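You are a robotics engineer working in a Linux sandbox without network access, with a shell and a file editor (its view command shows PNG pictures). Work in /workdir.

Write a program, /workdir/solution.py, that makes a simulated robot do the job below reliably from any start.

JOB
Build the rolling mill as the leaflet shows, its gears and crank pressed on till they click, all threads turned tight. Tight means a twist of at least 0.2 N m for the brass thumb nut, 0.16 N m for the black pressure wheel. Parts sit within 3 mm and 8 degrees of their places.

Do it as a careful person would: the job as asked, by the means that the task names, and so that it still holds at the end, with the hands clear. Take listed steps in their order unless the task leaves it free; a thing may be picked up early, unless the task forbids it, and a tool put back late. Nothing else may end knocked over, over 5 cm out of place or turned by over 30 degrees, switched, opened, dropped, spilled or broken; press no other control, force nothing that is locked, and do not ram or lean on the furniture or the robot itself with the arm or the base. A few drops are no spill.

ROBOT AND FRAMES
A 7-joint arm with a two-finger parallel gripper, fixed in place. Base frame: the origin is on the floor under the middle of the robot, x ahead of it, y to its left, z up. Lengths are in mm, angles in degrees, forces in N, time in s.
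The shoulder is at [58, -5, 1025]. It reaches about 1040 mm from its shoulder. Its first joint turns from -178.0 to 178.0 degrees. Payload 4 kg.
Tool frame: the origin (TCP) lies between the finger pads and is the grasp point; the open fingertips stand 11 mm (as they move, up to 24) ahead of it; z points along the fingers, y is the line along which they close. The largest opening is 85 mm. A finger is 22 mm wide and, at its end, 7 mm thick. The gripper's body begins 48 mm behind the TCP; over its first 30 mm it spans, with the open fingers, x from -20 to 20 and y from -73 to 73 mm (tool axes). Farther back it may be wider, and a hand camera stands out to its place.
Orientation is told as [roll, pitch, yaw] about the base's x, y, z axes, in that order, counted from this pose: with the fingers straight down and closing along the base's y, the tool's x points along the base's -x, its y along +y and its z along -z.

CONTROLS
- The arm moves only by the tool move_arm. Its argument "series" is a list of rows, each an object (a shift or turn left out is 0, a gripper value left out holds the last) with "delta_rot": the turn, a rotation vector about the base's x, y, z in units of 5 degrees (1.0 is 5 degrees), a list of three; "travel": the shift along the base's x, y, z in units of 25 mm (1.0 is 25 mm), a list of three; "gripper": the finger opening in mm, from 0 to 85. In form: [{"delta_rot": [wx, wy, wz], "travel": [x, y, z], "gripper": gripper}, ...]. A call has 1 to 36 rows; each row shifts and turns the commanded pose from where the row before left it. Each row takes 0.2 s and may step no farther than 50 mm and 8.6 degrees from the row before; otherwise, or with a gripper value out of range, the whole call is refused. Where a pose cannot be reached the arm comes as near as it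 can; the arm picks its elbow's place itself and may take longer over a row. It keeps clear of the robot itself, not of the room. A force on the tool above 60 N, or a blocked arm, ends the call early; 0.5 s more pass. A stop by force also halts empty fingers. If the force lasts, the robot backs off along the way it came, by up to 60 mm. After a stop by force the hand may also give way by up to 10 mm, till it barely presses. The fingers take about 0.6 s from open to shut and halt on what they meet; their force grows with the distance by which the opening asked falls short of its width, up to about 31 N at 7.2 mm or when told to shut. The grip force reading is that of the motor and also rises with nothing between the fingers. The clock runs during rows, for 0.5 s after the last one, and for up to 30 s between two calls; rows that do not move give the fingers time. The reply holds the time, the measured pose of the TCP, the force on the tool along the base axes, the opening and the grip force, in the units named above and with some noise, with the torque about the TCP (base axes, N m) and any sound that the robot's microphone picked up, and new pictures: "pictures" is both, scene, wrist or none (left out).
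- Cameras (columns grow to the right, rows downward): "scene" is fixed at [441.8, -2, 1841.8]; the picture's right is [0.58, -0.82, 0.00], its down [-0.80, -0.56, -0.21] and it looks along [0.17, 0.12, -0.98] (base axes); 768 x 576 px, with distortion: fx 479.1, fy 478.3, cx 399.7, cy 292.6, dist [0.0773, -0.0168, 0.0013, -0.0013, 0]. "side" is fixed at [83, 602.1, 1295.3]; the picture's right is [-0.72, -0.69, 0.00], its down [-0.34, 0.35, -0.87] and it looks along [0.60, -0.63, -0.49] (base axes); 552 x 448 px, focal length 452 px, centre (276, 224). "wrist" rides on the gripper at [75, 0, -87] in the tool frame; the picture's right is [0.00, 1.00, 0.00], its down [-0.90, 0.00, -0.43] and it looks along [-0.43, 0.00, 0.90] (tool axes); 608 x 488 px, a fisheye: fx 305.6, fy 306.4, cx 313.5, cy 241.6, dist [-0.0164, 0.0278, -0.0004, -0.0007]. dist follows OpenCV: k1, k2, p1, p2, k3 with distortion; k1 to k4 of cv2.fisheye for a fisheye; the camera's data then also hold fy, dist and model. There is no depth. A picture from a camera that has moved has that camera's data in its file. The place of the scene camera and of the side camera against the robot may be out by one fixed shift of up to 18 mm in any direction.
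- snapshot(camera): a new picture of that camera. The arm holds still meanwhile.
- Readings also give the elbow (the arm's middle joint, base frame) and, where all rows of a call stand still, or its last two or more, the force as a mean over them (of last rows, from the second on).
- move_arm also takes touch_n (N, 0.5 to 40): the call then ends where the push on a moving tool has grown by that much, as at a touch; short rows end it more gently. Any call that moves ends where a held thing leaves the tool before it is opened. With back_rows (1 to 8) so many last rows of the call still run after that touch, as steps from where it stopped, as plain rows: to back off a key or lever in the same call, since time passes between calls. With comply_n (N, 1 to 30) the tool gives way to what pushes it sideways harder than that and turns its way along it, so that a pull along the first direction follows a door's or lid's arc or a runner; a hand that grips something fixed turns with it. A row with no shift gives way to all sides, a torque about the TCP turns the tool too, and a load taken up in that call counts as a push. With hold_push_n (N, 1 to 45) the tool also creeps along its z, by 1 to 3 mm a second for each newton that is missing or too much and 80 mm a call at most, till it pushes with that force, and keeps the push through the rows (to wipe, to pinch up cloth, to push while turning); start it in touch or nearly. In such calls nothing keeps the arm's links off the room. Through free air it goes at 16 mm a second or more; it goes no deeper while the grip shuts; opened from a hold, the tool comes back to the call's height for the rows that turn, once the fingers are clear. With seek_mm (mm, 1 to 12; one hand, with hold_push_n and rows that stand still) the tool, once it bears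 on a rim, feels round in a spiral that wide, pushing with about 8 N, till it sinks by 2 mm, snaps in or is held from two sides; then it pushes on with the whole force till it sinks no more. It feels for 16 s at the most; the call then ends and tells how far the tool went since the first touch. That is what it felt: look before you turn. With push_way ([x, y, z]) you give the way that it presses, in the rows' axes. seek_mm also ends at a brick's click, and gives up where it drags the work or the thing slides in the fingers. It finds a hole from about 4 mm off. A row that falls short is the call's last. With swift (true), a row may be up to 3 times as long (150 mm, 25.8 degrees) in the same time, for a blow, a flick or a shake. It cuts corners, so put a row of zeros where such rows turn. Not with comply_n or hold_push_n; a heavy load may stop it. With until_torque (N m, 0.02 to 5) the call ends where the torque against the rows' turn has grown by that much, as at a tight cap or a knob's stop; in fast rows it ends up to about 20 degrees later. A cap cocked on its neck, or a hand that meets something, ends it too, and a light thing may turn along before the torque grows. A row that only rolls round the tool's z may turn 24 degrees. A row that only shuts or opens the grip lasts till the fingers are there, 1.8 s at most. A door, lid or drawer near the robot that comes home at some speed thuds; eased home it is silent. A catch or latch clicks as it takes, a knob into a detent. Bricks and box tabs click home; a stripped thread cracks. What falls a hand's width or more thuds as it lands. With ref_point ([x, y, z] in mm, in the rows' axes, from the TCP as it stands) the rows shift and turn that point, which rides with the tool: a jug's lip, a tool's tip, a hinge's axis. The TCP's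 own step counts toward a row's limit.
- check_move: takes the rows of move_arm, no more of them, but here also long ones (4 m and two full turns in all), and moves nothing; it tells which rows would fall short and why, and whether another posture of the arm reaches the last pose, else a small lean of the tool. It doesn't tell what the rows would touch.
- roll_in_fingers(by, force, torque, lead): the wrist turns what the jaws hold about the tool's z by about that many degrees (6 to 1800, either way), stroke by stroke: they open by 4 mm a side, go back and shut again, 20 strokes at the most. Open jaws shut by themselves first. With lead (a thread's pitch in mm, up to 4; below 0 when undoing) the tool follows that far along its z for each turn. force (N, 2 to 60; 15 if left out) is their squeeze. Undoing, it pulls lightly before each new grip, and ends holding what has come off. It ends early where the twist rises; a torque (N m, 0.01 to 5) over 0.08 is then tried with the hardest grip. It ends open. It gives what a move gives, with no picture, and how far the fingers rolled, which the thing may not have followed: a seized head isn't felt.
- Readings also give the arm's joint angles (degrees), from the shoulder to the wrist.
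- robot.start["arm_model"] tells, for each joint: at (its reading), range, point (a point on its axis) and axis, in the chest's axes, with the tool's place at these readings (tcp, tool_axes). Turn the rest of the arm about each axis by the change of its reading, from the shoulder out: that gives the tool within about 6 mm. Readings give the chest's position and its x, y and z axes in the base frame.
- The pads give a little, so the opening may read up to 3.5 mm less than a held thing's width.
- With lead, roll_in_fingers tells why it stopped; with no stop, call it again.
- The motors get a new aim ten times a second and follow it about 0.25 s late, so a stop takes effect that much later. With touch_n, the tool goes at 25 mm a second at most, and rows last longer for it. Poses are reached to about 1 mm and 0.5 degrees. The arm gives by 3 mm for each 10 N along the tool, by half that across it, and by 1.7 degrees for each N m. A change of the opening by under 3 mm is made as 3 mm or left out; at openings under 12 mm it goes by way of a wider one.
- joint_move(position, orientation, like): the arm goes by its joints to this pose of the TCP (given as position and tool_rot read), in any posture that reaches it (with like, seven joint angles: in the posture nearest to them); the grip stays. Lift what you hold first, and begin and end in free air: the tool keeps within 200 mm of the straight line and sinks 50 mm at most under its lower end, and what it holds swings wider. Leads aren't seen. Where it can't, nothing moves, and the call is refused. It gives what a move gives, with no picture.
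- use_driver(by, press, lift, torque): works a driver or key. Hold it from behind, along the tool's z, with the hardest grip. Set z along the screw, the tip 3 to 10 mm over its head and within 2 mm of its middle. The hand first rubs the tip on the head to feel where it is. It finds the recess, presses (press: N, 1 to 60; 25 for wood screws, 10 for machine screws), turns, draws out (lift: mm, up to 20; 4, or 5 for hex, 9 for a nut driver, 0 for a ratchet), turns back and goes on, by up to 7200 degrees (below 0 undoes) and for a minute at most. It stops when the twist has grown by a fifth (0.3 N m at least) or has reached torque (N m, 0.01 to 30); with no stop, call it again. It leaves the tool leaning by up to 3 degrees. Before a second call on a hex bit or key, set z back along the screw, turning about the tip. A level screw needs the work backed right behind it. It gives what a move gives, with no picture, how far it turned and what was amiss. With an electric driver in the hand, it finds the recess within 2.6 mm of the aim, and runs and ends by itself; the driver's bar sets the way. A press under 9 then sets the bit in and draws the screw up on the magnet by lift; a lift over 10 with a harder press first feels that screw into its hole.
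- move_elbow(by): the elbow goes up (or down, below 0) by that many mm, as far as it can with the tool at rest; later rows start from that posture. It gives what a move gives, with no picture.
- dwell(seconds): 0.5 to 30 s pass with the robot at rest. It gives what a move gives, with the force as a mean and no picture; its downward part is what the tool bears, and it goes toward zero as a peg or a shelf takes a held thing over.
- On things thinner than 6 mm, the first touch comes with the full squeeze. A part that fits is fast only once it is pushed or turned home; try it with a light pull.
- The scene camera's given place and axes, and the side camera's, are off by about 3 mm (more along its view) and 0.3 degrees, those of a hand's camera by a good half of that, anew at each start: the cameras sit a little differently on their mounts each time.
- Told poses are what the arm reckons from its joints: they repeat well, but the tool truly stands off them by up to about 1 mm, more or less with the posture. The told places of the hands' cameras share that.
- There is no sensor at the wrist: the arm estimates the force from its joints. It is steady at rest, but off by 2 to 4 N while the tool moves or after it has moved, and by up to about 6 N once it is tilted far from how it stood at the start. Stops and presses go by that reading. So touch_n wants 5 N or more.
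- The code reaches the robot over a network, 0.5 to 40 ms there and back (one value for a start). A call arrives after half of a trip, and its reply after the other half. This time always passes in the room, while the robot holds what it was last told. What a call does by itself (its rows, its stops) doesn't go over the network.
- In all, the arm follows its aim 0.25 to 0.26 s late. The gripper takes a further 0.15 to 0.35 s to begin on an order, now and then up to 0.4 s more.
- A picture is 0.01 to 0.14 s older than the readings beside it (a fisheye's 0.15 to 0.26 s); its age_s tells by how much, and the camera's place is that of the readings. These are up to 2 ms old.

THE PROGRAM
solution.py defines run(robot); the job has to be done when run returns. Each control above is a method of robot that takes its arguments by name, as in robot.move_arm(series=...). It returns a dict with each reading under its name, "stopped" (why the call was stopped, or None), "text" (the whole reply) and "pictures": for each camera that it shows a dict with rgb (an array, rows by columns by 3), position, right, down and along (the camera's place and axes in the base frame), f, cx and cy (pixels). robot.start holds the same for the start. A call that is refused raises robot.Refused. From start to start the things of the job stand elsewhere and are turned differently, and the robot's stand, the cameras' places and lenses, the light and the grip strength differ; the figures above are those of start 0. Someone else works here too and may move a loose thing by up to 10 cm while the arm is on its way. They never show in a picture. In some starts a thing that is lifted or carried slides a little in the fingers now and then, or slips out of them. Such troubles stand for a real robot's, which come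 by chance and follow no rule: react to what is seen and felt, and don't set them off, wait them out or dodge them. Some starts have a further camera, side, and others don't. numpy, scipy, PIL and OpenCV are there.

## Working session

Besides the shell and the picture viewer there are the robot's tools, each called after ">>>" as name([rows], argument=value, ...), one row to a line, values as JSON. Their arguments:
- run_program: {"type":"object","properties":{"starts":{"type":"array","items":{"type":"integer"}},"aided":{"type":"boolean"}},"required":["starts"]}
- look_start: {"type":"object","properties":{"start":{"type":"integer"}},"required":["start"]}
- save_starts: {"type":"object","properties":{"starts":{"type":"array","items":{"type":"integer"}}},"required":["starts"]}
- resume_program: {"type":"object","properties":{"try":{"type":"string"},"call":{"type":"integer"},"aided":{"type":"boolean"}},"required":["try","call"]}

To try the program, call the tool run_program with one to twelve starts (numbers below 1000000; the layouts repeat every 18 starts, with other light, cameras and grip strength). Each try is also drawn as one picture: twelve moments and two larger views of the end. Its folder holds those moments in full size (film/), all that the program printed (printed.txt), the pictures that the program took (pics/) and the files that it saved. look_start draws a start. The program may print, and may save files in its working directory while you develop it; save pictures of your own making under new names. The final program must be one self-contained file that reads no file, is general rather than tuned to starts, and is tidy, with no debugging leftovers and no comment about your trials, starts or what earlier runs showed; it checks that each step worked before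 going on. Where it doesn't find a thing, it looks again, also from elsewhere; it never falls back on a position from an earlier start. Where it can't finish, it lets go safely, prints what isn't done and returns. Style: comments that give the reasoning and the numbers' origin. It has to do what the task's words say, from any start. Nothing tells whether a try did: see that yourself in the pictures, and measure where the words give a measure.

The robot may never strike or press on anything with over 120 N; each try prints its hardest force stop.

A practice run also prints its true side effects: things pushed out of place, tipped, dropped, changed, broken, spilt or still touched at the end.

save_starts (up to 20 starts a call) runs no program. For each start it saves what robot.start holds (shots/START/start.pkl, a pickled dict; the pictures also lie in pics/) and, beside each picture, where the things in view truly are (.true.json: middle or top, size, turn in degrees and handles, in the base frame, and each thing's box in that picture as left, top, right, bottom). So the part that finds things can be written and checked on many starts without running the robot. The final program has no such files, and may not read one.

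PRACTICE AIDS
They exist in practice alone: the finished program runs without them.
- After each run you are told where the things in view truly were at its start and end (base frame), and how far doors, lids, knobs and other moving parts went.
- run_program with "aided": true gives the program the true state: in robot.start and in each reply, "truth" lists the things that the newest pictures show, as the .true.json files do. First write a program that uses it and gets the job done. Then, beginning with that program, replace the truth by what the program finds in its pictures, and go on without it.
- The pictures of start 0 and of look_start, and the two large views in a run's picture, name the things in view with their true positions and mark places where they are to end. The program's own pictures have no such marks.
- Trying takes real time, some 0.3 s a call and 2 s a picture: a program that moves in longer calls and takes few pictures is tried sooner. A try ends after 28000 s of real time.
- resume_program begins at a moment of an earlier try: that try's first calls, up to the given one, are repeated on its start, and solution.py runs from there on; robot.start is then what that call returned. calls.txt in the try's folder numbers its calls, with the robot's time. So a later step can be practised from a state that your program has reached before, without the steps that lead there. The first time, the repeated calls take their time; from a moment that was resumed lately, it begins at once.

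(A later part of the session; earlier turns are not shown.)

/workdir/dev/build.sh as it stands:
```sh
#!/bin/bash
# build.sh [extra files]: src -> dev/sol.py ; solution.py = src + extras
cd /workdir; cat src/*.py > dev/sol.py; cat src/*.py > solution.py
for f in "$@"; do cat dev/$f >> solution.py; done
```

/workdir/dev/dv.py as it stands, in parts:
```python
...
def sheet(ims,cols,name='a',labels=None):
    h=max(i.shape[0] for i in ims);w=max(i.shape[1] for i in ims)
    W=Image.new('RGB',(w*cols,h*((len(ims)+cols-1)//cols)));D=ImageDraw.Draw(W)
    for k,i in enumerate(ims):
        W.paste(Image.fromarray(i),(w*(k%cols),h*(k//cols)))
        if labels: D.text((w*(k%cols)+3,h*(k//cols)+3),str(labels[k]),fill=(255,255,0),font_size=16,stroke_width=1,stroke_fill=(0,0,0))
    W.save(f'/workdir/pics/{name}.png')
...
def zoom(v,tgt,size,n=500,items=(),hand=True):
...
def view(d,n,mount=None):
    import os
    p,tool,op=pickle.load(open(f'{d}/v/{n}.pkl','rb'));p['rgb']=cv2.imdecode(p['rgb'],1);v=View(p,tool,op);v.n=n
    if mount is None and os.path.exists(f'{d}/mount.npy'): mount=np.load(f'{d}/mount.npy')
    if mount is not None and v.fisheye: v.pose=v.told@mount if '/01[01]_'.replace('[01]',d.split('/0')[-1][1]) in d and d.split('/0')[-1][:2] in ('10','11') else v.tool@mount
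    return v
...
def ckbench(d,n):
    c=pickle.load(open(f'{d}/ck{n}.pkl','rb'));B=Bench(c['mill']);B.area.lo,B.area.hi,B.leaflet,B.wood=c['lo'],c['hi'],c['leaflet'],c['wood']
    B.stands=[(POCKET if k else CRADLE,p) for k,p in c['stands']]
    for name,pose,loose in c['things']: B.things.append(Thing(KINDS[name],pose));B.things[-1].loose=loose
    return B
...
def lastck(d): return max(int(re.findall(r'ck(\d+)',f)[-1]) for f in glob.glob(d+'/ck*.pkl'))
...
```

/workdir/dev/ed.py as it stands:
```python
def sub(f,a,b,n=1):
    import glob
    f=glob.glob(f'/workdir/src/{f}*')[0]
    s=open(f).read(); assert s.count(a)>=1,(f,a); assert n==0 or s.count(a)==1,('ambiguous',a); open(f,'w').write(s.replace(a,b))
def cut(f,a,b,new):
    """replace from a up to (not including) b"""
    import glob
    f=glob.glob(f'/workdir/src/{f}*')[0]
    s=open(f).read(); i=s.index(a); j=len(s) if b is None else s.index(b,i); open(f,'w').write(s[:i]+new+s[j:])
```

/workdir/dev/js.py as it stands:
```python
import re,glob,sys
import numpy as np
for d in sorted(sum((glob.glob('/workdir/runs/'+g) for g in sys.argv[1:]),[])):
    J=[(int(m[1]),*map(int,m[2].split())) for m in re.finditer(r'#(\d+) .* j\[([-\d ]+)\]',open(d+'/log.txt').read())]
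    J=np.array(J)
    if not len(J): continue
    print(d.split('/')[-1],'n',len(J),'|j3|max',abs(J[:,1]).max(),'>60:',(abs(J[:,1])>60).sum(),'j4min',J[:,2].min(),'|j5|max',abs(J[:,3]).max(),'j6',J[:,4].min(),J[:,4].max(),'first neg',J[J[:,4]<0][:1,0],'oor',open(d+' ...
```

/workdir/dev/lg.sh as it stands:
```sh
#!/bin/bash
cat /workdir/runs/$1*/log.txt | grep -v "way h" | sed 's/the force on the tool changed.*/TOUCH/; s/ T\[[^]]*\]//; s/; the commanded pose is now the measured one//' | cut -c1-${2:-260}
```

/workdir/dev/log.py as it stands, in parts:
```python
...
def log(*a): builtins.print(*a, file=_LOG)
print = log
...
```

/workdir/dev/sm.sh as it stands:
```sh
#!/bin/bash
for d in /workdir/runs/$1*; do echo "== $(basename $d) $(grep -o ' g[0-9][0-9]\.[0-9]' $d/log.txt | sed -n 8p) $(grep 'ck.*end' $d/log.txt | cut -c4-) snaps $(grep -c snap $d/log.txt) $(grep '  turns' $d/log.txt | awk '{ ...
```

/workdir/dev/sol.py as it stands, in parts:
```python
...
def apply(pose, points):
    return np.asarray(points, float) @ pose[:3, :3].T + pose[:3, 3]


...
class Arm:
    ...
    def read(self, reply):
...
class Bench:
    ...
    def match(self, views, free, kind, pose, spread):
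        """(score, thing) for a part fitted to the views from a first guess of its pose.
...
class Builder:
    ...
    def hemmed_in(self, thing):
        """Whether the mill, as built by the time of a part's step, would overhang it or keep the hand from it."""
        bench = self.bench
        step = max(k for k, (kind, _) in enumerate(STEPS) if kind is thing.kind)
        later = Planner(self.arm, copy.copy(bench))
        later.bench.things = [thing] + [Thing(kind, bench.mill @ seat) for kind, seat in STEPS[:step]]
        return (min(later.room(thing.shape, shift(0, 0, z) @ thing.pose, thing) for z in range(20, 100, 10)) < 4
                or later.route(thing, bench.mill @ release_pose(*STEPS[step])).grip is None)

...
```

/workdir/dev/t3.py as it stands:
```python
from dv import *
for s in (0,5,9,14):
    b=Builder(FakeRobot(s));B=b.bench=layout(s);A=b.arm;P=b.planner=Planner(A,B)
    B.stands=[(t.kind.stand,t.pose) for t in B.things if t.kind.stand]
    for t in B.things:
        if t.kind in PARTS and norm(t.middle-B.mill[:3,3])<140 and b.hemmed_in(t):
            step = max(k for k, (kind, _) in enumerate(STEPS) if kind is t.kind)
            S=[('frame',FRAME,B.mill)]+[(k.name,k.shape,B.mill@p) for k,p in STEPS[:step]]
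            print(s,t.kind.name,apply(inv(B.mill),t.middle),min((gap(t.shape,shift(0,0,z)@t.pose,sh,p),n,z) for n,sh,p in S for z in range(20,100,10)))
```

```bash
cd /workdir/dev; export OMP_NUM_THREADS=1 OPENBLAS_NUM_THREADS=1; python3 - <<'E'
from ed import *
sub('70','for z in range(20, 100, 10)) < 4','for z in range(30, 100, 10)) < 4')
E
./build.sh log.py ck.py; python3 t3.py; rm -rf ../src_027; cp -r ../src ../src_027; df -h /workdir | tail -1
```

```text
0 crank [109.27  -4.87  22.  ] (np.float64(-2.4840502439500867), 'long roller', 40)
5 pressure wheel [42.13 83.38 22.2 ] (np.float64(5.820477689069385), 'steel table', 30)
/dev/vda        252G  8.3G   73G  11% /
```

>>> run_program(starts=[3600,3601,3602,3603,3604,3605,3606,3607,3608,3609])

```text
start 3600: the program ran to its end; ended at 1360 s after 321 calls; force stops 0; side effects: none; picture: runs/027_start3600/film.png
truly, at the start (base frame, mm): 
truly, at the end (base frame, mm): bronze bearing middle [682.0, 67.0, 784.0], turned 135.0 degrees; black spacer block middle [682.0, 67.0, 811.0], turned 135.0 degrees; bronze bearing middle [623.0, 127.0, 839.0], turned -46.0 degrees; steel feed table middle [621.0, 65.0, 806.0], turned 135.0 degrees; bronze bearing middle [623.0, 127.0, 784.0], turned 135.0 degrees; black spacer block middle [623.0, 127.0, 811.0], turned -45.0 degrees; bronze bearing middle [682.0, 67.0, 839.0], turned -45.0 degrees; steel feed table middle [684.0, 129.0, 806.0], turned -45.0 degrees; long steel roll middle [663.0, 87.0, 794.0], turned 45.0 degrees; short steel roll middle [657.0, 93.0, 829.0], turned 45.0 degrees; green mill bridge middle [653.0, 97.0, 870.0], turned -45.0 degrees; silver handle wheel middle [653.0, 98.0, 890.0], turned -45.0 degrees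; brass thumb nut middle [598.0, 102.0, 869.0], turned -41.0 degrees; brass thumb nut middle [707.0, 92.0, 869.0], turned 2.0 degrees; black pressure wheel middle [623.0, 127.0, 872.0], turned -39.0 degrees; black pressure wheel middle [682.0, 68.0, 872.0], turned -122.0 degrees

start 3601: the program ran to its end; ended at 1336 s after 305 calls; force stops 0; side effects: none; picture: runs/027_start3601/film.png
truly, at the start (base frame, mm): 
truly, at the end (base frame, mm): bronze bearing middle [517.0, 304.0, 784.0], turned -45.0 degrees; black spacer block middle [576.0, 244.0, 811.0], turned 135.0 degrees; bronze bearing middle [517.0, 304.0, 839.0], turned -45.0 degrees; steel feed table middle [579.0, 306.0, 806.0], turned 134.0 degrees; bronze bearing middle [576.0, 244.0, 784.0], turned 135.0 degrees; black spacer block middle [517.0, 304.0, 811.0], turned 134.0 degrees; bronze bearing middle [576.0, 244.0, 839.0], turned -45.0 degrees; steel feed table middle [515.0, 242.0, 806.0], turned 135.0 degrees; long steel roll middle [557.0, 263.0, 794.0], turned 45.0 degrees; short steel roll middle [551.0, 270.0, 829.0], turned 45.0 degrees; green mill bridge middle [547.0, 273.0, 870.0], turned 135.0 degrees; silver handle wheel middle [547.0, 273.0, 890.0], turned 137.0 degrees; brass thumb nut middle [492.0, 279.0, 869.0], turned 145.0 degrees; brass thumb nut middle [601.0, 269.0, 869.0], turned -60.0 degrees; black pressure wheel middle [576.0, 244.0, 872.0], turned -75.0 degrees; black pressure wheel middle [517.0, 303.0, 872.0], turned 70.0 degrees

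start 3602: the program ran to its end; ended at 1645 s after 410 calls; force stops 0; side effects: none; picture: runs/027_start3602/film.png
truly, at the start (base frame, mm): 
truly, at the end (base frame, mm): bronze bearing middle [576.0, 243.0, 784.0], turned -45.0 degrees; black spacer block middle [576.0, 244.0, 811.0], turned -45.0 degrees; bronze bearing middle [517.0, 304.0, 839.0], turned -45.0 degrees; steel feed table middle [515.0, 242.0, 806.0], turned -45.0 degrees; bronze bearing middle [517.0, 303.0, 784.0], turned -46.0 degrees; black spacer block middle [517.0, 304.0, 811.0], turned 135.0 degrees; bronze bearing middle [576.0, 243.0, 839.0], turned -45.0 degrees; steel feed table middle [579.0, 305.0, 806.0], turned -45.0 degrees; long steel roll middle [557.0, 263.0, 794.0], turned 44.0 degrees; short steel roll middle [551.0, 269.0, 829.0], turned -136.0 degrees; green mill bridge middle [547.0, 274.0, 870.0], turned -45.0 degrees; silver handle wheel middle [548.0, 274.0, 890.0], turned -45.0 degrees; brass thumb nut middle [492.0, 279.0, 869.0], turned -10.0 degrees; brass thumb nut middle [601.0, 269.0, 869.0], turned -88.0 degrees; black pressure wheel middle [518.0, 303.0, 872.0], turned 155.0 degrees; black pressure wheel middle [577.0, 244.0, 872.0], turned -99.0 degrees

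start 3603: the program ran to its end; ended at 1361 s after 295 calls; force stops 0; side effects: none; picture: runs/027_start3603/film.png
truly, at the start (base frame, mm): 
truly, at the end (base frame, mm): bronze bearing middle [612.0, 209.0, 784.0], turned 135.0 degrees; black spacer block middle [612.0, 209.0, 811.0], turned -45.0 degrees; bronze bearing middle [552.0, 269.0, 839.0], turned -45.0 degrees; steel feed table middle [550.0, 206.0, 806.0], turned -45.0 degrees; bronze bearing middle [552.0, 268.0, 784.0], turned -45.0 degrees; black spacer block middle [553.0, 268.0, 811.0], turned 135.0 degrees; bronze bearing middle [612.0, 209.0, 839.0], turned 135.0 degrees; steel feed table middle [614.0, 270.0, 806.0], turned 135.0 degrees; long steel roll middle [593.0, 228.0, 794.0], turned -135.0 degrees; short steel roll middle [586.0, 235.0, 829.0], turned 45.0 degrees; green mill bridge middle [582.0, 239.0, 870.0], turned -45.0 degrees; silver handle wheel middle [582.0, 239.0, 890.0], turned -45.0 degrees; brass thumb nut middle [636.0, 234.0, 869.0], turned 52.0 degrees; brass thumb nut middle [527.0, 243.0, 869.0], turned -169.0 degrees; black pressure wheel middle [552.0, 268.0, 872.0], turned 136.0 degrees; black pressure wheel middle [611.0, 209.0, 872.0], turned -22.0 degrees

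start 3604: the program ran to its end; ended at 1344 s after 298 calls; force stops 0; side effects: none; picture: runs/027_start3604/film.png
truly, at the start (base frame, mm): 
truly, at the end (base frame, mm): bronze bearing middle [481.0, 268.0, 784.0], turned 135.0 degrees; black spacer block middle [541.0, 209.0, 811.0], turned -45.0 degrees; bronze bearing middle [481.0, 268.0, 839.0], turned -45.0 degrees; steel feed table middle [543.0, 270.0, 806.0], turned -45.0 degrees; bronze bearing middle [541.0, 209.0, 784.0], turned -45.0 degrees; black spacer block middle [481.0, 268.0, 811.0], turned 135.0 degrees; bronze bearing middle [541.0, 209.0, 839.0], turned -45.0 degrees; steel feed table middle [479.0, 207.0, 806.0], turned -45.0 degrees; long steel roll middle [522.0, 228.0, 794.0], turned 45.0 degrees; short steel roll middle [516.0, 234.0, 829.0], turned -135.0 degrees; green mill bridge middle [511.0, 239.0, 870.0], turned -45.0 degrees; silver handle wheel middle [511.0, 239.0, 890.0], turned 136.0 degrees; brass thumb nut middle [566.0, 234.0, 869.0], turned 105.0 degrees; brass thumb nut middle [457.0, 243.0, 869.0], turned -170.0 degrees; black pressure wheel middle [541.0, 209.0, 872.0], turned -32.0 degrees; black pressure wheel middle [481.0, 268.0, 872.0], turned 178.0 degrees

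start 3605: the program ran to its end; ended at 1393 s after 306 calls; force stops 0; side effects: none; picture: runs/027_start3605/film.png
truly, at the start (base frame, mm): 
truly, at the end (base frame, mm): bronze bearing middle [683.0, 209.0, 784.0], turned -45.0 degrees; black spacer block middle [683.0, 208.0, 811.0], turned 135.0 degrees; bronze bearing middle [682.0, 209.0, 839.0], turned -45.0 degrees; steel feed table middle [684.0, 270.0, 806.0], turned -45.0 degrees; bronze bearing middle [622.0, 268.0, 784.0], turned 135.0 degrees; black spacer block middle [623.0, 268.0, 811.0], turned 135.0 degrees; bronze bearing middle [623.0, 268.0, 839.0], turned -44.0 degrees; steel feed table middle [621.0, 207.0, 806.0], turned -45.0 degrees; long steel roll middle [663.0, 228.0, 794.0], turned 46.0 degrees; short steel roll middle [657.0, 234.0, 829.0], turned 46.0 degrees; green mill bridge middle [653.0, 239.0, 870.0], turned -45.0 degrees; silver handle wheel middle [653.0, 239.0, 890.0], turned 137.0 degrees; brass thumb nut middle [598.0, 243.0, 869.0], turned -32.0 degrees; brass thumb nut middle [707.0, 233.0, 869.0], turned 141.0 degrees; black pressure wheel middle [623.0, 268.0, 872.0], turned -7.0 degrees; black pressure wheel middle [683.0, 209.0, 872.0], turned -51.0 degrees

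start 3606: the program ran to its end; ended at 1305 s after 295 calls; force stops 0; side effects: none; picture: runs/027_start3606/film.png
truly, at the start (base frame, mm): 
truly, at the end (base frame, mm): black spacer block middle [517.0, 304.0, 811.0], turned -46.0 degrees; bronze bearing middle [517.0, 304.0, 839.0], turned -45.0 degrees; steel feed table middle [578.0, 306.0, 806.0], turned 135.0 degrees; bronze bearing middle [517.0, 304.0, 784.0], turned 135.0 degrees; black spacer block middle [577.0, 244.0, 811.0], turned 135.0 degrees; bronze bearing middle [576.0, 244.0, 839.0], turned -45.0 degrees; steel feed table middle [514.0, 242.0, 806.0], turned 135.0 degrees; long steel roll middle [557.0, 264.0, 794.0], turned -135.0 degrees; short steel roll middle [551.0, 270.0, 829.0], turned -135.0 degrees; green mill bridge middle [547.0, 274.0, 870.0], turned -45.0 degrees; silver handle wheel middle [547.0, 274.0, 890.0], turned -45.0 degrees; brass thumb nut middle [601.0, 269.0, 869.0], turned -68.0 degrees; brass thumb nut middle [492.0, 279.0, 869.0], turned 165.0 degrees; black pressure wheel middle [576.0, 245.0, 872.0], turned -91.0 degrees; black pressure wheel middle [517.0, 304.0, 872.0], turned 67.0 degrees; brass gear middle [589.0, 231.0, 794.0], turned 45.0 degrees

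start 3607: the program ran to its end; ended at 1353 s after 311 calls; force stops 0; side effects: none; picture: runs/027_start3607/film.png
truly, at the start (base frame, mm): 
truly, at the end (base frame, mm): bronze bearing middle [164.0, -530.0, 784.0], turned 0.0 degrees; black spacer block middle [164.0, -531.0, 811.0], turned -180.0 degrees; bronze bearing middle [249.0, -530.0, 839.0], turned 179.0 degrees; steel feed table middle [207.0, -485.0, 806.0], turned -180.0 degrees; bronze bearing middle [249.0, -530.0, 784.0], turned 0.0 degrees; black spacer block middle [249.0, -530.0, 811.0], turned -180.0 degrees; bronze bearing middle [165.0, -531.0, 839.0], turned 180.0 degrees; steel feed table middle [207.0, -575.0, 806.0], turned -180.0 degrees; long steel roll middle [192.0, -530.0, 794.0], turned 90.0 degrees; short steel roll middle [201.0, -530.0, 829.0], turned 90.0 degrees; green mill bridge middle [206.0, -530.0, 870.0], turned 180.0 degrees; silver handle wheel middle [207.0, -531.0, 890.0], turned 0.0 degrees; brass thumb nut middle [165.0, -565.0, 869.0], turned -88.0 degrees; brass thumb nut middle [249.0, -495.0, 869.0], turned -130.0 degrees; black pressure wheel middle [164.0, -530.0, 872.0], turned -13.0 degrees; black pressure wheel middle [248.0, -530.0, 872.0], turned 11.0 degrees

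start 3608: the program ran to its end; ended at 1336 s after 298 calls; force stops 0; side effects: none; picture: runs/027_start3608/film.png
truly, at the start (base frame, mm): 
truly, at the end (base frame, mm): bronze bearing middle [517.0, 304.0, 784.0], turned 134.0 degrees; black spacer block middle [577.0, 244.0, 811.0], turned 135.0 degrees; bronze bearing middle [577.0, 244.0, 839.0], turned -45.0 degrees; steel feed table middle [515.0, 242.0, 806.0], turned -45.0 degrees; bronze bearing middle [577.0, 244.0, 784.0], turned -45.0 degrees; black spacer block middle [517.0, 304.0, 811.0], turned -45.0 degrees; bronze bearing middle [517.0, 304.0, 839.0], turned -45.0 degrees; steel feed table middle [578.0, 305.0, 806.0], turned 135.0 degrees; long steel roll middle [557.0, 264.0, 794.0], turned 45.0 degrees; short steel roll middle [551.0, 270.0, 829.0], turned 45.0 degrees; green mill bridge middle [547.0, 274.0, 870.0], turned -45.0 degrees; silver handle wheel middle [547.0, 274.0, 890.0], turned -47.0 degrees; brass thumb nut middle [492.0, 279.0, 869.0], turned 41.0 degrees; brass thumb nut middle [601.0, 269.0, 869.0], turned -161.0 degrees; black pressure wheel middle [577.0, 244.0, 872.0], turned 167.0 degrees; black pressure wheel middle [518.0, 304.0, 872.0], turned -118.0 degrees

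start 3609: the program ran to its end; ended at 1453 s after 329 calls; force stops 0; side effects: none; picture: runs/027_start3609/film.png
truly, at the start (base frame, mm): 
truly, at the end (base frame, mm): bronze bearing middle [588.0, 162.0, 784.0], turned -45.0 degrees; black spacer block middle [647.0, 103.0, 811.0], turned -45.0 degrees; bronze bearing middle [647.0, 103.0, 839.0], turned 135.0 degrees; steel feed table middle [585.0, 101.0, 806.0], turned -44.0 degrees; bronze bearing middle [647.0, 103.0, 784.0], turned 135.0 degrees; black spacer block middle [587.0, 163.0, 811.0], turned -45.0 degrees; bronze bearing middle [588.0, 162.0, 839.0], turned -46.0 degrees; steel feed table middle [649.0, 165.0, 806.0], turned 135.0 degrees; long steel roll middle [628.0, 122.0, 794.0], turned -135.0 degrees; short steel roll middle [621.0, 128.0, 829.0], turned 45.0 degrees; green mill bridge middle [618.0, 132.0, 870.0], turned 135.0 degrees; silver handle wheel middle [617.0, 132.0, 890.0], turned -45.0 degrees; brass thumb nut middle [672.0, 128.0, 869.0], turned 97.0 degrees; brass thumb nut middle [563.0, 137.0, 869.0], turned -58.0 degrees; black pressure wheel middle [647.0, 102.0, 872.0], turned 66.0 degrees; black pressure wheel middle [588.0, 162.0, 872.0], turned 37.0 degrees
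```

```bash
cd /workdir; dev/sm.sh 027 | cut -c1-160; grep -h "   turns" runs/027_*/log.txt | cut -c1-120; python3 dev/js.py '027_*'
```

```text
== 027_start3600  g28.2 ck 321 end real 1674s cpu 94s snaps 3 6.1 6.0 2.9 2.9 
MAKE ROOM crank 4.657186905920306
TROUBLE a move ended early: stopped in row 23: the held thing left the tool; the commanded pose is now the measured one
EXAMINE crank  1.44 [-172.32  153.81   22.  ]
SLID lower bearing 2
SLID short roller 4
TROUBLE a move ended early: stopped in row 4: the held thing left the tool; the commanded pose is now the measured one
EXAMINE steel table  1.69 [-193.04  -74.16    5.  ]
== 027_start3601  g37.7 ck 305 end real 1699s cpu 104s snaps 3 6.0 6.0 2.9 2.9 
== 027_start3602  g31.4 ck 410 end real 2008s cpu 121s snaps 3 5.9 6.0 2.9 2.9 
TROUBLE a move ended early: stopped in row 4: the held thing left the tool; the commanded pose is now the measured one
EXAMINE lower bearing  1.68 [-35.84 116.71  10.  ]
TROUBLE a move ended early: stopped in row 6: the held thing left the tool; the commanded pose is now the measured one
EXAMINE lower bearing  1.62 [-94.53 122.95   7.5 ]
ROUTE lower bearing -0.1 False w 24.466705652884173  gripcost -0.08 ROUGH
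EXAMINE lower bearing  1.55 [193.88 -37.63   7.5 ]
TROUBLE a move ended early: stopped in row 1: the held thing left the tool; the commanded pose is now the measured one
EXAMINE lower bearing  1.68 [179.12 -22.94   7.5 ]
TROUBLE a move ended early: stopped in row 1: the held thing left the tool; the commanded pose is now the measured one
EXAMINE lower bearing  1.66 [ -7.83 152.69   7.5 ]
SLID short roller 14
TROUBLE a move ended early: stopped in row 9: the held thing left the tool; the commanded pose is now the measured one
EXAMINE thumb nut  1.5 [158.59 -70.34  12.19]
heard: thud | stopped in row 18: the held thing left the tool; the commanded pose is now the measured one
TROUBLE a move ended early: stopped in row 18: the held thing left the tool; the commanded pose is now the measured one
EXAMINE crank  1.43 [453.44 -94.92   8.92]
== 027_start3603  g35.5 ck 295 end real 1734s cpu 88s snaps 3 6.1 6.1 2.9 2.9 
== 027_start3604  g31.5 ck 298 end real 1648s cpu 93s snaps 3 6.0 6.1 3.0 3.0 
TROUBLE the pressure wheel is not where it was
EXAMINE pressure wheel  1.36 [ 446.8  -150.1    19.43]
== 027_start3605  g27.7 ck 306 end real 1750s cpu 96s snaps 3 6.1 6.1 3.0 2.9 
MAKE ROOM pressure wheel 7.580205039713758
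== 027_start3606  g33.7 ck 295 end real 1690s cpu 92s snaps 3 6.1 6.0 2.9 2.9 
TROUBLE the fingers missed the lower bearing
EXAMINE lower bearing  1.55 [ 99.23 -21.93  10.  ]
TROUBLE the long roller is not where it was
EXAMINE long roller  1.51 [-215.59   35.15   22.  ]
== 027_start3607  g34.6 ck 311 end real 1703s cpu 96s snaps 3 6.1 6.1 2.9 2.9 
TROUBLE a move ended early: stopped in row 8: the held thing left the tool; the commanded pose is now the measured one
EXAMINE spacer  1.54 [-235.93 -174.53   14.4 ]
TRAY 20 90 5.798006776791538 [[ 0.09 -1.94]
== 027_start3608  g36.7 ck 298 end real 1736s cpu 87s snaps 3 6.2 6.5 2.9 2.9 
== 027_start3609  g33.0 ck 329 end real 1782s cpu 103s snaps 3 6.0 6.1 2.9 2.9 
EXAMINE pressure wheel  1.54 [354.84 139.21  19.43]
TROUBLE the pressure wheel is not where it was
EXAMINE pressure wheel  1.43 [258.95 -42.36  19.43]
SLID crank 1
   turns 6.061111111111112 1.2799999999999998 the twist at the wrist rose to the torque asked for
   turns 6.008333333333333 1.2799999999999998 the twist at the wrist rose to the torque asked for
   turns 2.897222222222222 1.2799999999999998 the twist at the wrist rose to the torque asked for
   turns 2.8944444444444444 1.2799999999999998 the twist at the wrist rose to the torque asked for
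   turns 5.966666666666667 1.4 the twist at the wrist rose to the torque asked for
   turns 6.033333333333333 1.2799999999999998 the twist at the wrist rose to the torque asked for
   turns 2.922222222222222 1.2799999999999998 the twist at the wrist rose to the torque asked for
   turns 2.922222222222222 1.2799999999999998 the twist at the wrist rose to the torque asked for
   turns 5.947222222222222 1.4 the twist at the wrist rose to the torque asked for
   turns 6.036111111111111 1.2799999999999998 the twist at the wrist rose to the torque asked for
   turns 2.922222222222222 1.2799999999999998 the twist at the wrist rose to the torque asked for
   turns 2.922222222222222 1.2799999999999998 the twist at the wrist rose to the torque asked for
   turns 6.0888888888888895 1.2799999999999998 the twist at the wrist rose to the torque asked for
   turns 6.075 1.2799999999999998 the twist at the wrist rose to the torque asked for
   turns 2.9194444444444443 1.2799999999999998 the twist at the wrist rose to the torque asked for
   turns 2.9 1.2799999999999998 the twist at the wrist rose to the torque asked for
   turns 5.977777777777778 1.4 the twist at the wrist rose to the torque asked for
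   turns 6.063888888888888 1.2799999999999998 the twist at the wrist rose to the torque asked for
   turns 2.9555555555555557 1.2799999999999998 the twist at the wrist rose to the torque asked for
   turns 2.9555555555555557 1.2799999999999998 the twist at the wrist rose to the torque asked for
   turns 6.075 1.2799999999999998 the twist at the wrist rose to the torque asked for
   turns 6.052777777777778 1.2799999999999998 the twist at the wrist rose to the torque asked for
   turns 2.975 1.2799999999999998 the twist at the wrist rose to the torque asked for
   turns 2.8777777777777778 1.2799999999999998 the twist at the wrist rose to the torque asked for
   turns 6.091666666666667 1.2799999999999998 the twist at the wrist rose to the torque asked for
   turns 6.036111111111111 1.2799999999999998 the twist at the wrist rose to the torque asked for
   turns 2.9194444444444443 1.2799999999999998 the twist at the wrist rose to the torque asked for
   turns 2.9 1.2799999999999998 the twist at the wrist rose to the torque asked for
   turns 6.058333333333334 1.2799999999999998 the twist at the wrist rose to the torque asked for
   turns 6.063888888888888 1.2799999999999998 the twist at the wrist rose to the torque asked for
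   turns 2.9194444444444443 1.2799999999999998 the twist at the wrist rose to the torque asked for
   turns 2.922222222222222 1.2799999999999998 the twist at the wrist rose to the torque asked for
   turns 6.2138888888888895 1.1599999999999997 the twist at the wrist rose to the torque asked for
   turns 6.538888888888889 1.2799999999999998 the twist at the wrist rose to the torque asked for
   turns 2.9194444444444443 1.2799999999999998 the twist at the wrist rose to the torque asked for
   turns 2.9194444444444443 1.2799999999999998 the twist at the wrist rose to the torque asked for
   turns 5.988888888888889 1.2799999999999998 the twist at the wrist rose to the torque asked for
   turns 6.075 1.2799999999999998 the twist at the wrist rose to the torque asked for
   turns 2.922222222222222 1.2799999999999998 the twist at the wrist rose to the torque asked for
   turns 2.888888888888889 1.2799999999999998 the twist at the wrist rose to the torque asked for
027_start3600 n 321 |j3|max 61 >60: 4 j4min 19 |j5|max 51 j6 12 92 first neg [] oor 0
027_start3601 n 305 |j3|max 45 >60: 0 j4min 28 |j5|max 46 j6 12 105 first neg [] oor 0
027_start3602 n 410 |j3|max 135 >60: 6 j4min 25 |j5|max 81 j6 12 92 first neg [] oor 0
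027_start3603 n 295 |j3|max 53 >60: 0 j4min 18 |j5|max 56 j6 13 101 first neg [] oor 0
027_start3604 n 298 |j3|max 61 >60: 1 j4min 16 |j5|max 76 j6 16 107 first neg [] oor 0
027_start3605 n 306 |j3|max 57 >60: 0 j4min 14 |j5|max 72 j6 10 96 first neg [] oor 0
027_start3606 n 295 |j3|max 58 >60: 0 j4min 28 |j5|max 75 j6 13 94 first neg [] oor 0
027_start3607 n 311 |j3|max 60 >60: 0 j4min 29 |j5|max 65 j6 4 106 first neg [] oor 0
027_start3608 n 298 |j3|max 44 >60: 0 j4min 26 |j5|max 45 j6 4 97 first neg [] oor 0
027_start3609 n 329 |j3|max 57 >60: 0 j4min 22 |j5|max 52 j6 12 100 first neg [] oor 0
```

View /workdir/runs/027_start3602/film.png

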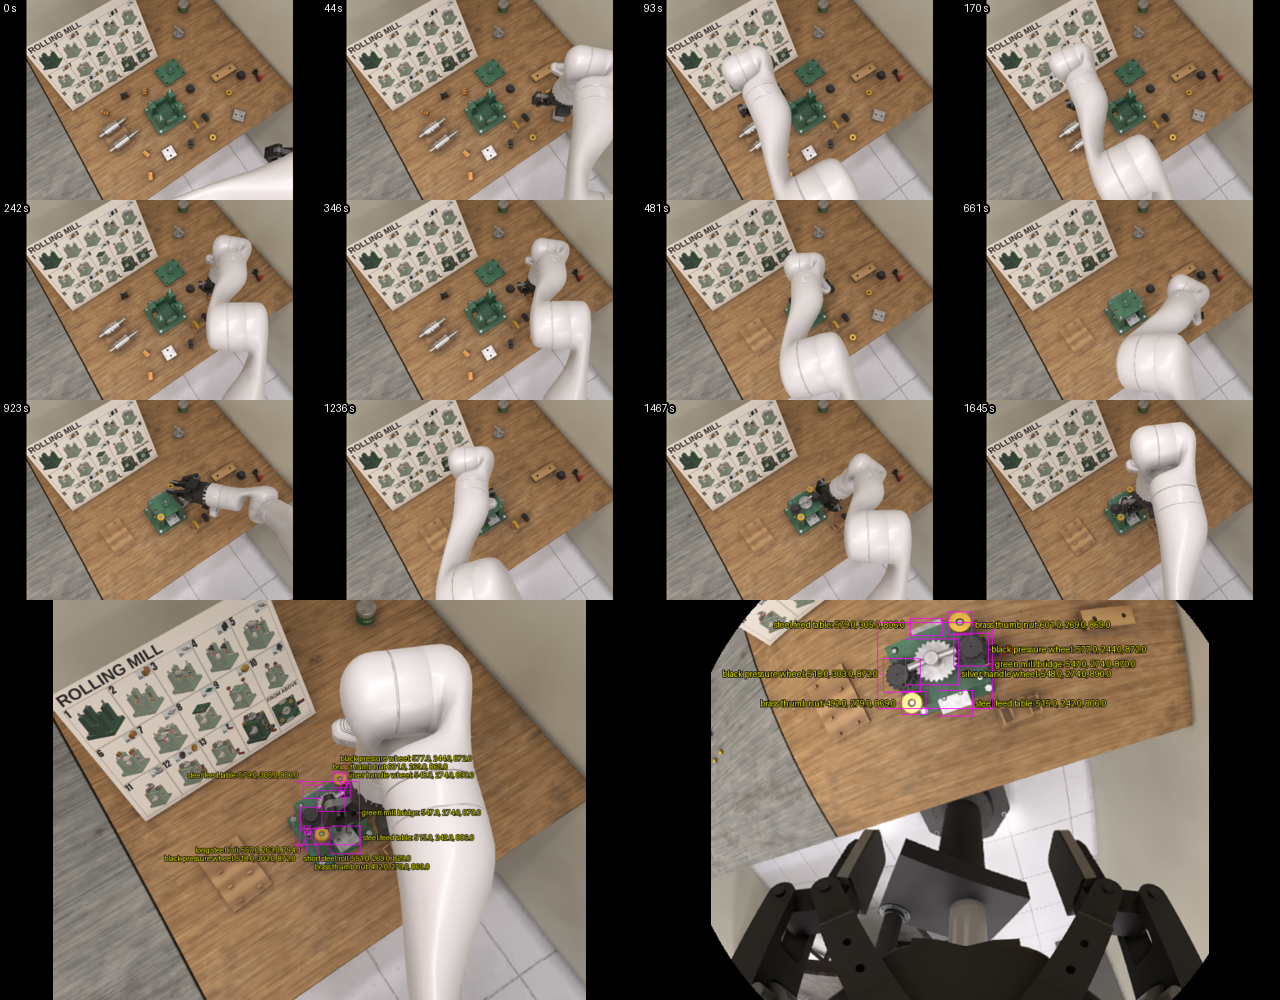

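```bash
cd /workdir/dev; cat > endv.py <<'E'
from dv import *
import sys
ims=[];lab=[]
for d in sorted(glob.glob(f'/workdir/runs/{sys.argv[1]}_*')):
    L=open(d+'/log.txt').read();m=re.findall(r'CHECK crank (\d+)',L)
    if not m: continue
    B=ckbench(d,lastck(d));v=view(d,int(m[-1]));ims.append(zoom(v,apply(B.mill,[65,0,70]),190,380));lab.append(d[-4:])
sheet(ims,5,labels=lab)
E
python3 endv.py 027; grep -h "CHECK crank\|CHECK b" ../runs/027_*/log.txt; ./lg.sh 027_start3600 200 | grep -A14 "MAKE ROOM"; ./lg.sh 027_start3602 200 | grep -B16 "row 18"|head -20
```

```text
CHECK brass gear 105 [0.95] [-0.98  0.09  0.  ] 1.1 0.62
CHECK black gear 109 [0.91] [-0.73 -1.35  0.  ] 0.4 0.55
CHECK crank 113 [0.91] [0.33 0.08 0.  ] 0.5 0.59
CHECK brass gear 90 [1.0] [-0.51 -0.88  0.  ] 0.5 0.58
CHECK black gear 94 [1.0] [-0.67  1.69  0.  ] 0.4 0.51
CHECK crank 100 [0.95] [ 1.66 -0.7   0.  ] 0.5 0.66
CHECK brass gear 136 [1.0] [-0.59  0.87  0.  ] 0.5 0.67
CHECK black gear 140 [0.57] [ 0.15 -0.23  0.  ] 2.0 0.41
CHECK crank 153 [0.89] [-1.53 -0.06  0.  ] 3.7 0.51
CHECK brass gear 88 [1.0] [0.01 3.39 0.  ] 0.1 0.59
CHECK brass gear 89 [1.0, 1.0] [-0.28  0.02  0.  ] 1.3 0.57
CHECK black gear 93 [1.0] [0.12 0.18 0.  ] 0.1 0.74
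CHECK crank 99 [0.94] [1.99 0.31 0.  ] 0.1 0.75
CHECK brass gear 94 [1.0] [ 0.9 -0.3  0. ] 2.7 0.54
CHECK black gear 98 [1.0] [ 0.66 -0.82  0.  ] 0.6 0.71
CHECK crank 102 [0.87] [-0.8   1.28  0.  ] 1.7 0.49
CHECK brass gear 90 [1.0] [-0.79  3.24  0.  ] 1.3 0.62
CHECK brass gear 91 [1.0, 0.95] [-0.74 -0.62  0.  ] 1.0 0.43
CHECK black gear 95 [0.77] [-0.99  0.49  0.  ] 0.3 0.42
CHECK crank 101 [0.94] [0.67 1.39 0.  ] 3.1 0.48
CHECK brass gear 99 [1.0] [-0.57 -1.43  0.  ] 1.0 0.47
CHECK black gear 103 [0.62] [-0.79  0.86  0.  ] 1.7 0.34
CHECK crank 107 [0.97] [ 1.16 -1.16  0.  ] 0.4 0.57
CHECK brass gear 95 [1.0] [0.4  1.64 0.  ] 1.6 0.61
CHECK black gear 99 [1.0] [ 0.05 -0.42  0.  ] 0.0 0.5
CHECK crank 107 [0.94] [1.25 1.51 0.  ] 0.8 0.45
CHECK brass gear 88 [1.0] [-0.67  2.1   0.  ] 0.2 0.72
CHECK black gear 92 [1.0] [-0.7   0.89  0.  ] 0.1 0.65
CHECK crank 98 [0.85] [2.   0.83 0.  ] 4.6 0.4
CHECK brass gear 102 [0.95] [0.17 2.89 0.  ] 1.0 0.6
CHECK brass gear 103 [0.95, 1.0] [0.03 1.21 0.  ] 0.0 0.52
CHECK black gear 107 [0.92] [-0.43 -0.37  0.  ] 0.3 0.57
CHECK crank 113 [0.91] [0.74 0.44 0.  ] 0.7 0.66
MAKE ROOM crank 4.657186905920306
  #19 t89 move n14 pic g=31.6 p[651.2 7.0 917.1] F[-1.7 -0.1 1.1] o31.9 g0.0 j[-4 65 3 71 5] 
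  view 15
seen 15 [-0.11 -0.52  0.  ] [-0.16] 0.71 0.9818181818181818
   audit []
  #20 t91 move n8 g=31.6 p[738.9 -0.3 812.9] F[0.0 0.0 0.6] o31.9 g0.1 j[-3 42 2 74 6] 
  #21 t93 move n3 touch_n=7 p[738.3 -0.7 782.1] F[-0.1 -0.8 0.5] o31.9 g0.1 j[-3 44 2 70 6] 
  #22 t95 move n4 pic g=0.0 p[738.3 -0.7 782.2] F[0.0 -0.6 0.6] o15.6 g35.2 j[-3 44 2 70 6] 
  view 16
hand grip 16
  #23 t96 move n3 p[737.8 -0.6 812.4] F[-0.6 -0.6 -2.3] o15.6 g35.0 j[-3 43 2 74 6] 
  #24 t101 move n24 p[698.5 287.7 802.8] F[0.6 0.0 1.5] o0.0 g28.2 j[-3 32 3 79 -5] stopped in row 23: the held thing left the tool
TROUBLE a move ended early: stopped in row 23: the held thing left the tool
  #25 t102 move n3 p[698.5 287.3 842.6] F[-0.6 -0.2 0.3] o0.0 g28.2 j[-3 28 2 84 -5] 
== ck 25 lower bearing real 194s cpu 37s
  #373 t1513 move n3 p[622.5 196.7 844.5] F[-2.5 0.2 -1.5] o39.8 g0.1 j[21 60 -29 77 -44] 
  #374 t1517 move n15 pic g=85.0 p[615.6 149.9 884.4] F[-1.0 1.0 -0.2] o85.0 g0.1 j[10 71 -8 66 14] 
  view 140
CHECK black gear 140 [0.57] [ 0.15 -0.23  0.  ] 2.0 0.41
== ck 374 crank real 1872s cpu 109s
ROUTE crank 12.3 False w 15.6 [39.   -4.26 41.9 ] [ 0.    0.26 -0.97] gripcost 0.00 
  #375 t1527 move n16 pic g=31.6 p[763.8 -15.2 836.5] F[-3.2 -0.8 -1.0] o31.6 g0.1 j[35 47 -19 68 -55] 
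  view 141
seen 141 [-0.48  0.23  0.  ] [-0.21] 0.71 1.0
   audit []
  #376 t1530 move n13 g=31.6 p[771.6 -72.7 814.2] F[-1.8 -0.5 -1.7] o31.6 g0.0 j[34 47 -20 65 -51] 
  #377 t1532 move n3 touch_n=7 p[771.2 -72.7 781.2] F[-3.1 0.4 0.0] o31.6 g0.1 j[34 48 -20 62 -51] 
  #378 t1534 move n4 pic g=0.0 p[771.3 -72.7 781.5] F[-3.6 1.4 -0.0] o15.6 g39.5 j[34 48 -20 62 -51] 
  view 142
hand grip 142
  #379 t1535 move n3 p[771.3 -73.1 810.6] F[-1.3 -0.7 -3.6] o15.6 g40.1 j[34 47 -20 65 -51] 
  #380 t1540 move n36 p[776.1 -34.0 850.3] F[-3.6 1.0 -0.4] o0.0 g31.6 j[32 42 -20 71 -39] heard: thud | stopped in row 18: the held thing left the tool
TROUBLE a move ended early: stopped in row 18: the held thing left the tool
```

View /workdir/pics/a.png

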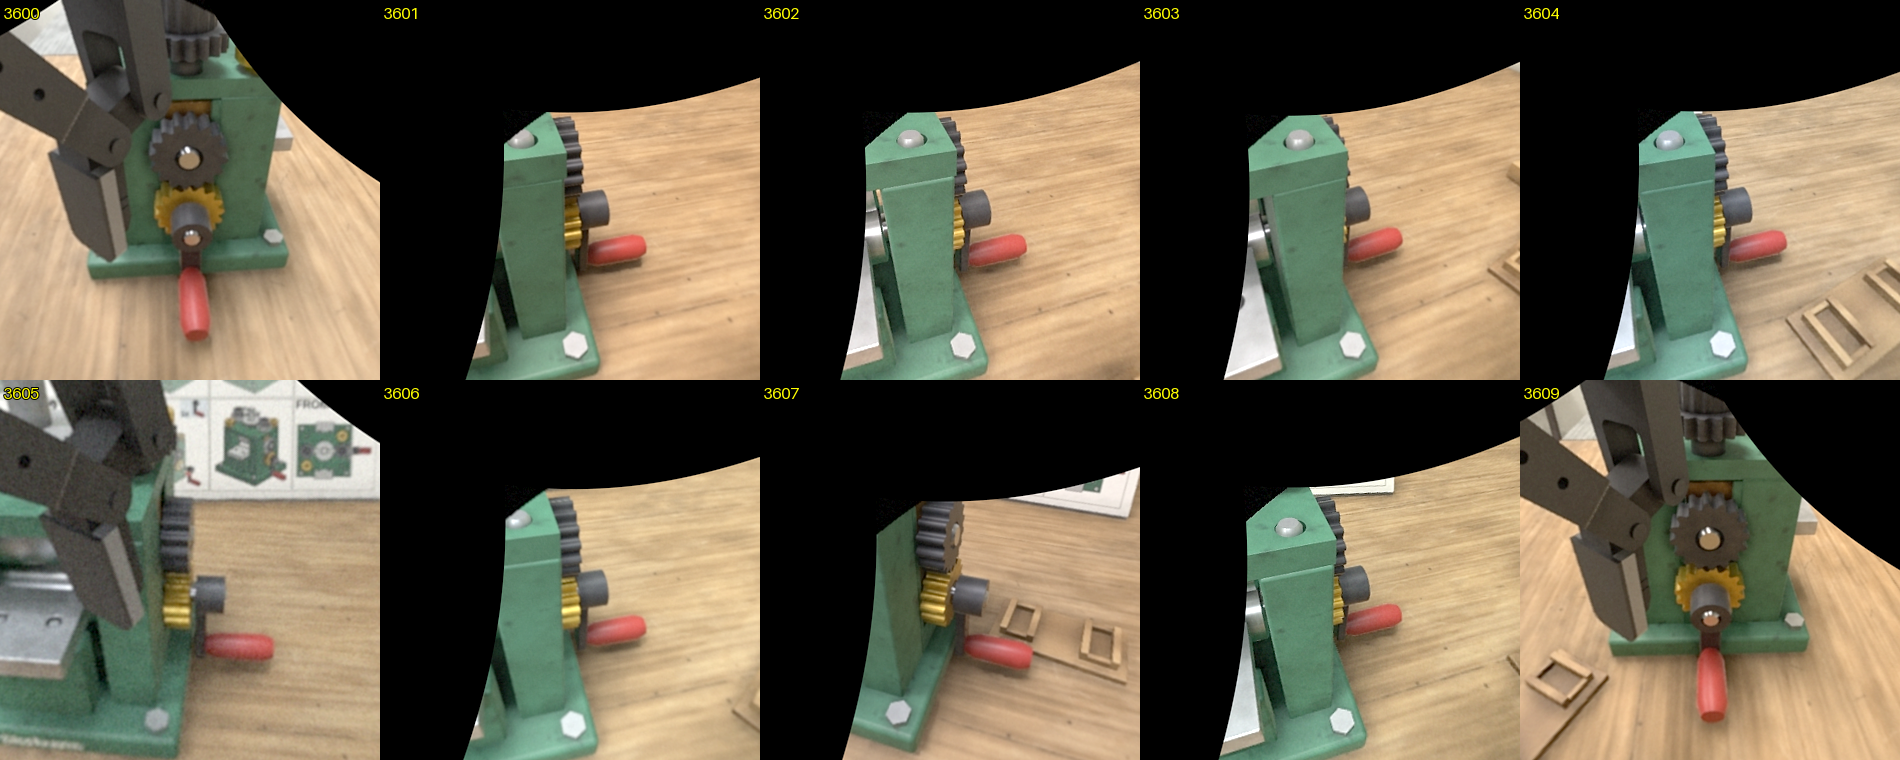

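```bash
cd /workdir/dev; cat sl.py | head -30; cat > sl2.py <<'E'
import glob,re,collections,sys
N=collections.Counter();S=collections.defaultdict(list)
for f in sorted(glob.glob('/workdir/runs/0[2-9]*/log.txt')):
    key=None;t0=None
    for l in open(f):
        m=re.match(r'ROUTE (.*?) [-\d.]+ (True|False) w ([\d.]+)',l)
        if m: key=(m[1],round(float(m[3])) if 'ROUGH' not in l else 'R')
        m=re.match(r'MAKE ROOM (.*?) [\d.]+',l)
        if m: key=(m[1],'room')
        m=re.match(r'  #\d+ t(\d+)',l)
        if m: t=int(m[1])
        if l.startswith('hand grip'): N[key]+=1;t0=t
        if m and 'left the tool' in l and t0: S[key].append(f"{f.split('/')[3][1:3]}:{f.split('start')[1].split('/')[0]}@{t-t0}"+('T' if 'touch_n' in l else ''));t0=None
for k in sorted(N,key=str): print(k,N[k],len(S[k]),' '.join(S[k]))
E
python3 sl2.py
```

```text
from dv import *
import sys
for d in sorted(sum([glob.glob(f'/workdir/runs/{p}') for p in sys.argv[1:]],[])):
    try: B=ckbench(d,firstck(d))
    except Exception: continue
    name=None
    for l in open(d+'/log.txt'):
        if l.startswith('ROUTE'): name=' '.join(l.split()[1:3])
        m=re.search(r' p\[(.*?)\]',l)
        if m and 'left the tool' in l:
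            p=apply(inv(B.mill),np.array(m[1].split(),float));print(d[-12:],name,p.round(),'OVER MILL' if abs(p[0])<80 and abs(p[1])<75 else '',l.split(' p[')[0][-22:],re.findall('row \d+',l))
('black gear', 34) 44 0 
('brass gear', 34) 46 0 
('centre gear', 'R') 12 1 23:19@39
('centre gear', 16) 50 2 22:6@2 26:100@2
('centre gear', 48) 11 0 
('centre gear', 52) 2 0 
('crank', 'R') 35 1 24:73@1
('crank', 'room') 1 1 27:3600@6
('crank', 16) 51 3 20:4@1 26:101@7 27:3602@6
('crank', 20) 39 1 22:11@7
('long roller', 'R') 1 0 
('long roller', 34) 59 0 
('lower bearing', 'R') 6 1 23:33@4
('lower bearing', 15) 144 6 20:4@3 20:4@2 23:33@3 27:3602@3 27:3602@3 27:3602@2
('lower bearing', 29) 30 2 26:100@1 27:3602@1
('pressure wheel', 'room') 3 0 
('pressure wheel', 15) 2 0 
('pressure wheel', 26) 69 0 
('pressure wheel', 36) 38 2 22:13@3 22:13@1
('pressure wheel', 44) 1 0 
('short roller', 34) 51 0 
('spacer', 'R') 2 1 24:73@3
('spacer', 15) 126 8 20:4@1 22:11@4 22:8@1 24:73@4 24:78@2 26:107@3 26:93@1 27:3607@3
('spacer', 29) 14 0 
('steel table', 44) 117 2 26:90@5 27:3600@2
('thumb nut', 16) 2 0 
('thumb nut', 24) 112 5 20:4@1 20:4@22 22:8@2 26:107@4 27:3602@3
('top plate', 26) 46 0 
('upper bearing', 'R') 29 3 24:78@43 26:95@2 26:95@3
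('upper bearing', 15) 125 5 22:11@3 22:15@2 22:17@2 26:100@3 26:91@2
('upper bearing', 29) 18 1 24:78@1
```

```bash
cd /workdir/dev; ./lg.sh 027_start3602 200 | grep -B12 -A14 "SLID short"; grep -h SLID ../runs/02[2-9]*/log.txt | sort | uniq -c; ./lg.sh 027_start3606 200 | grep -B12 -A3 "TROUBLE"
```

```text
seen 76 [-1.4  -0.92  0.  ] [1.34] 0.59 0.9866666666666667
   audit []
  #166 t458 move n6 g=50.0 p[443.1 464.4 805.0] F[-1.4 -0.6 1.0] o50.3 g0.0 j[24 70 -22 61 -76] 
  #167 t460 move n3 touch_n=7 p[442.3 464.6 776.9] F[-0.5 1.0 1.4] o50.3 g0.0 j[23 71 -23 58 -76] 
  #168 t462 move n4 pic g=0.0 p[442.5 464.1 776.5] F[-1.3 0.9 0.7] o33.5 g39.8 j[23 71 -23 57 -76] 
  view 77
hand grip 77
  #169 t463 move n3 p[442.9 464.6 806.4] F[-0.6 -1.0 -5.9] o33.5 g39.4 j[24 70 -22 61 -76] 
  #170 t468 move n25 pic p[546.1 273.6 886.3] F[-0.9 1.1 -7.0] o33.5 g39.7 j[26 77 -19 65 -60] 
  view 78
frame [-0.01 -0.14  0.  ] 0.69
hand hover 78
SLID short roller 14
  #171 t470 move n3 p[546.1 273.9 892.0] F[-3.1 -0.0 -5.3] o33.5 g39.7 j[26 76 -19 66 -60] 
  #172 t471 move n4 touch_n=7 p[546.0 273.8 881.1] F[-1.0 1.8 -1.1] o33.5 g39.4 j[26 77 -19 64 -60] stopped in row 1: TOUCH
  #173 t472 move n1 p[546.0 273.5 884.6] F[-2.3 2.3 -4.2] o33.5 g39.6 j[26 77 -19 64 -60] 
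  #174 t473 move n3 touch_n=7 p[546.4 273.5 880.9] F[0.3 0.5 -5.1] o33.5 g40.0 j[25 77 -19 64 -60] stopped in row 1: TOUCH
   short 37.2
  #175 t480 move n5 hold_push_n=8 seek_mm=3 push_way=[-0.0 -0.0 -1.0] p[543.4 275.9 846.0] F[-1.4 0.2 0.7] o33.5 g39.8 j[24 80 -20 59 -60] the tool went since the first touch: [-3.1, 2.4, -34.8] | sto
   left 2.3 [-3.32 -0.35  2.3 ]
  #176 t482 move n3 g=39.5 p[543.4 275.9 846.0] F[-0.5 0.4 0.3] o40.2 g0.0 j[24 80 -20 59 -60] 
  #177 t483 move n3 p[543.3 275.8 885.7] F[-0.5 0.5 -1.2] o40.2 g0.1 j[25 77 -19 64 -61] 
  #178 t489 move n28 pic g=85.0 p[481.2 181.0 871.0] F[-1.7 0.3 -0.5] o85.0 g0.1 j[-16 111 12 32 85] 
  view 79
CHECK short roller 79 [0.95] [1.45 0.96 0.  ] 0.7 0.59
== ck 178 upper bearing real 699s cpu 59s
ROUTE upper bearing 5.2 True w 15 [ 0.    0.   34.47] [ 0.  0. -1.] gripcost 0.41 
      1 SLID black gear 2.0
      1 SLID crank 1
      1 SLID crank 2.0
      1 SLID crank 2.8
      1 SLID crank 3.6
      1 SLID long roller 2
      1 SLID long roller 2.2
      1 SLID long roller 4
      2 SLID lower bearing 2
      1 SLID pressure wheel 1
      3 SLID pressure wheel 4.4
      1 SLID pressure wheel 4.8
      1 SLID pressure wheel 5.6
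      1 SLID short roller 14
      1 SLID short roller 2
      1 SLID short roller 2.1
      1 SLID short roller 4
      1 SLID spacer 2
      1 SLID spacer 3
      2 SLID spacer 4
      1 SLID spacer 4.4
      1 SLID thumb nut 2.3
      1 SLID top plate 4
      1 SLID top plate 5.8
      2 SLID upper bearing 2
  view 18
CHECK lower bearing 18 [0.86] [0.27 0.28 0.  ] 0.2 0.75
== ck 29 lower bearing real 214s cpu 31s
ROUTE lower bearing 5.3 True w 15 [ 0.    0.   34.97] [ 0.  0. -1.] gripcost 0.59 
  #30 t106 move n18 pic g=31.0 p[671.2 116.1 841.7] F[-0.4 0.6 0.3] o31.1 g0.0 j[18 62 -16 67 95] 
  view 19
seen 19 [ 0.32 -0.05  0.  ] [-0.64] 0.63 1.0
   audit []
  #31 t107 move n6 g=31.0 p[662.0 190.0 788.7] F[-0.2 -1.5 0.6] o31.1 g0.2 j[18 62 -18 63 89] 
  #32 t109 move n3 touch_n=7 p[661.5 189.7 774.6] F[-0.7 -1.4 0.2] o31.1 g0.1 j[18 62 -18 61 89] 
  #33 t111 move n4 pic g=0.0 p[661.6 189.7 774.6] F[-0.8 -1.5 0.2] o0.0 g24.1 j[18 62 -18 61 89] 
  view 20
TROUBLE the fingers missed the lower bearing
  #34 t112 move n3 p[662.1 189.7 814.5] F[-0.8 -1.3 0.1] o0.0 g24.4 j[18 61 -16 65 88] 
== ck 34 lower bearing real 225s cpu 31s
  #35 t116 move n16 pic g=85.0 p[555.8 213.3 954.7] F[-2.2 -2.6 0.7] o85.1 g0.0 j[39 81 -24 67 19] 
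--
   short -0.4
  #48 t155 move n3 g=20.8 p[580.0 246.7 880.2] F[-3.5 -0.3 0.4] o20.7 g0.0 j[29 58 -18 82 30] 
  #49 t156 move n3 p[580.3 246.1 920.8] F[-1.0 -0.9 -2.1] o20.7 g0.1 j[29 55 -17 88 30] 
  #50 t158 move n9 pic g=85.0 p[436.7 312.5 883.7] F[-2.4 -0.5 0.4] o85.1 g0.1 j[34 106 -22 39 5] 
  view 29
CHECK lower bearing 29 [0.6] [ 0.26 -0.27  0.  ] 0.4 0.76
== ck 50 long roller real 290s cpu 36s
ROUTE long roller 4.5 True w 34 [ -0.     0.   -15.38] [0. 0. 1.] gripcost 0.00 
  #51 t162 move n11 pic g=50.0 p[348.2 469.4 814.0] F[-1.9 0.4 -0.6] o50.0 g0.1 j[41 83 -36 60 -47] 
  view 30
seen 30 [ 0.28 -0.06  0.  ] [0.84] 0.35 0.9833333333333333
   audit []
TROUBLE the long roller is not where it was
  #52 t164 move n3 g=56.0 p[348.2 469.4 814.1] F[-2.0 0.2 -0.6] o55.9 g0.0 j[41 83 -36 60 -47] 
  #53 t165 move n3 p[347.6 469.9 854.2] F[-1.9 0.2 1.1] o55.9 g0.1 j[42 81 -33 64 -48] 
== ck 53 long roller real 297s cpu 37s
```

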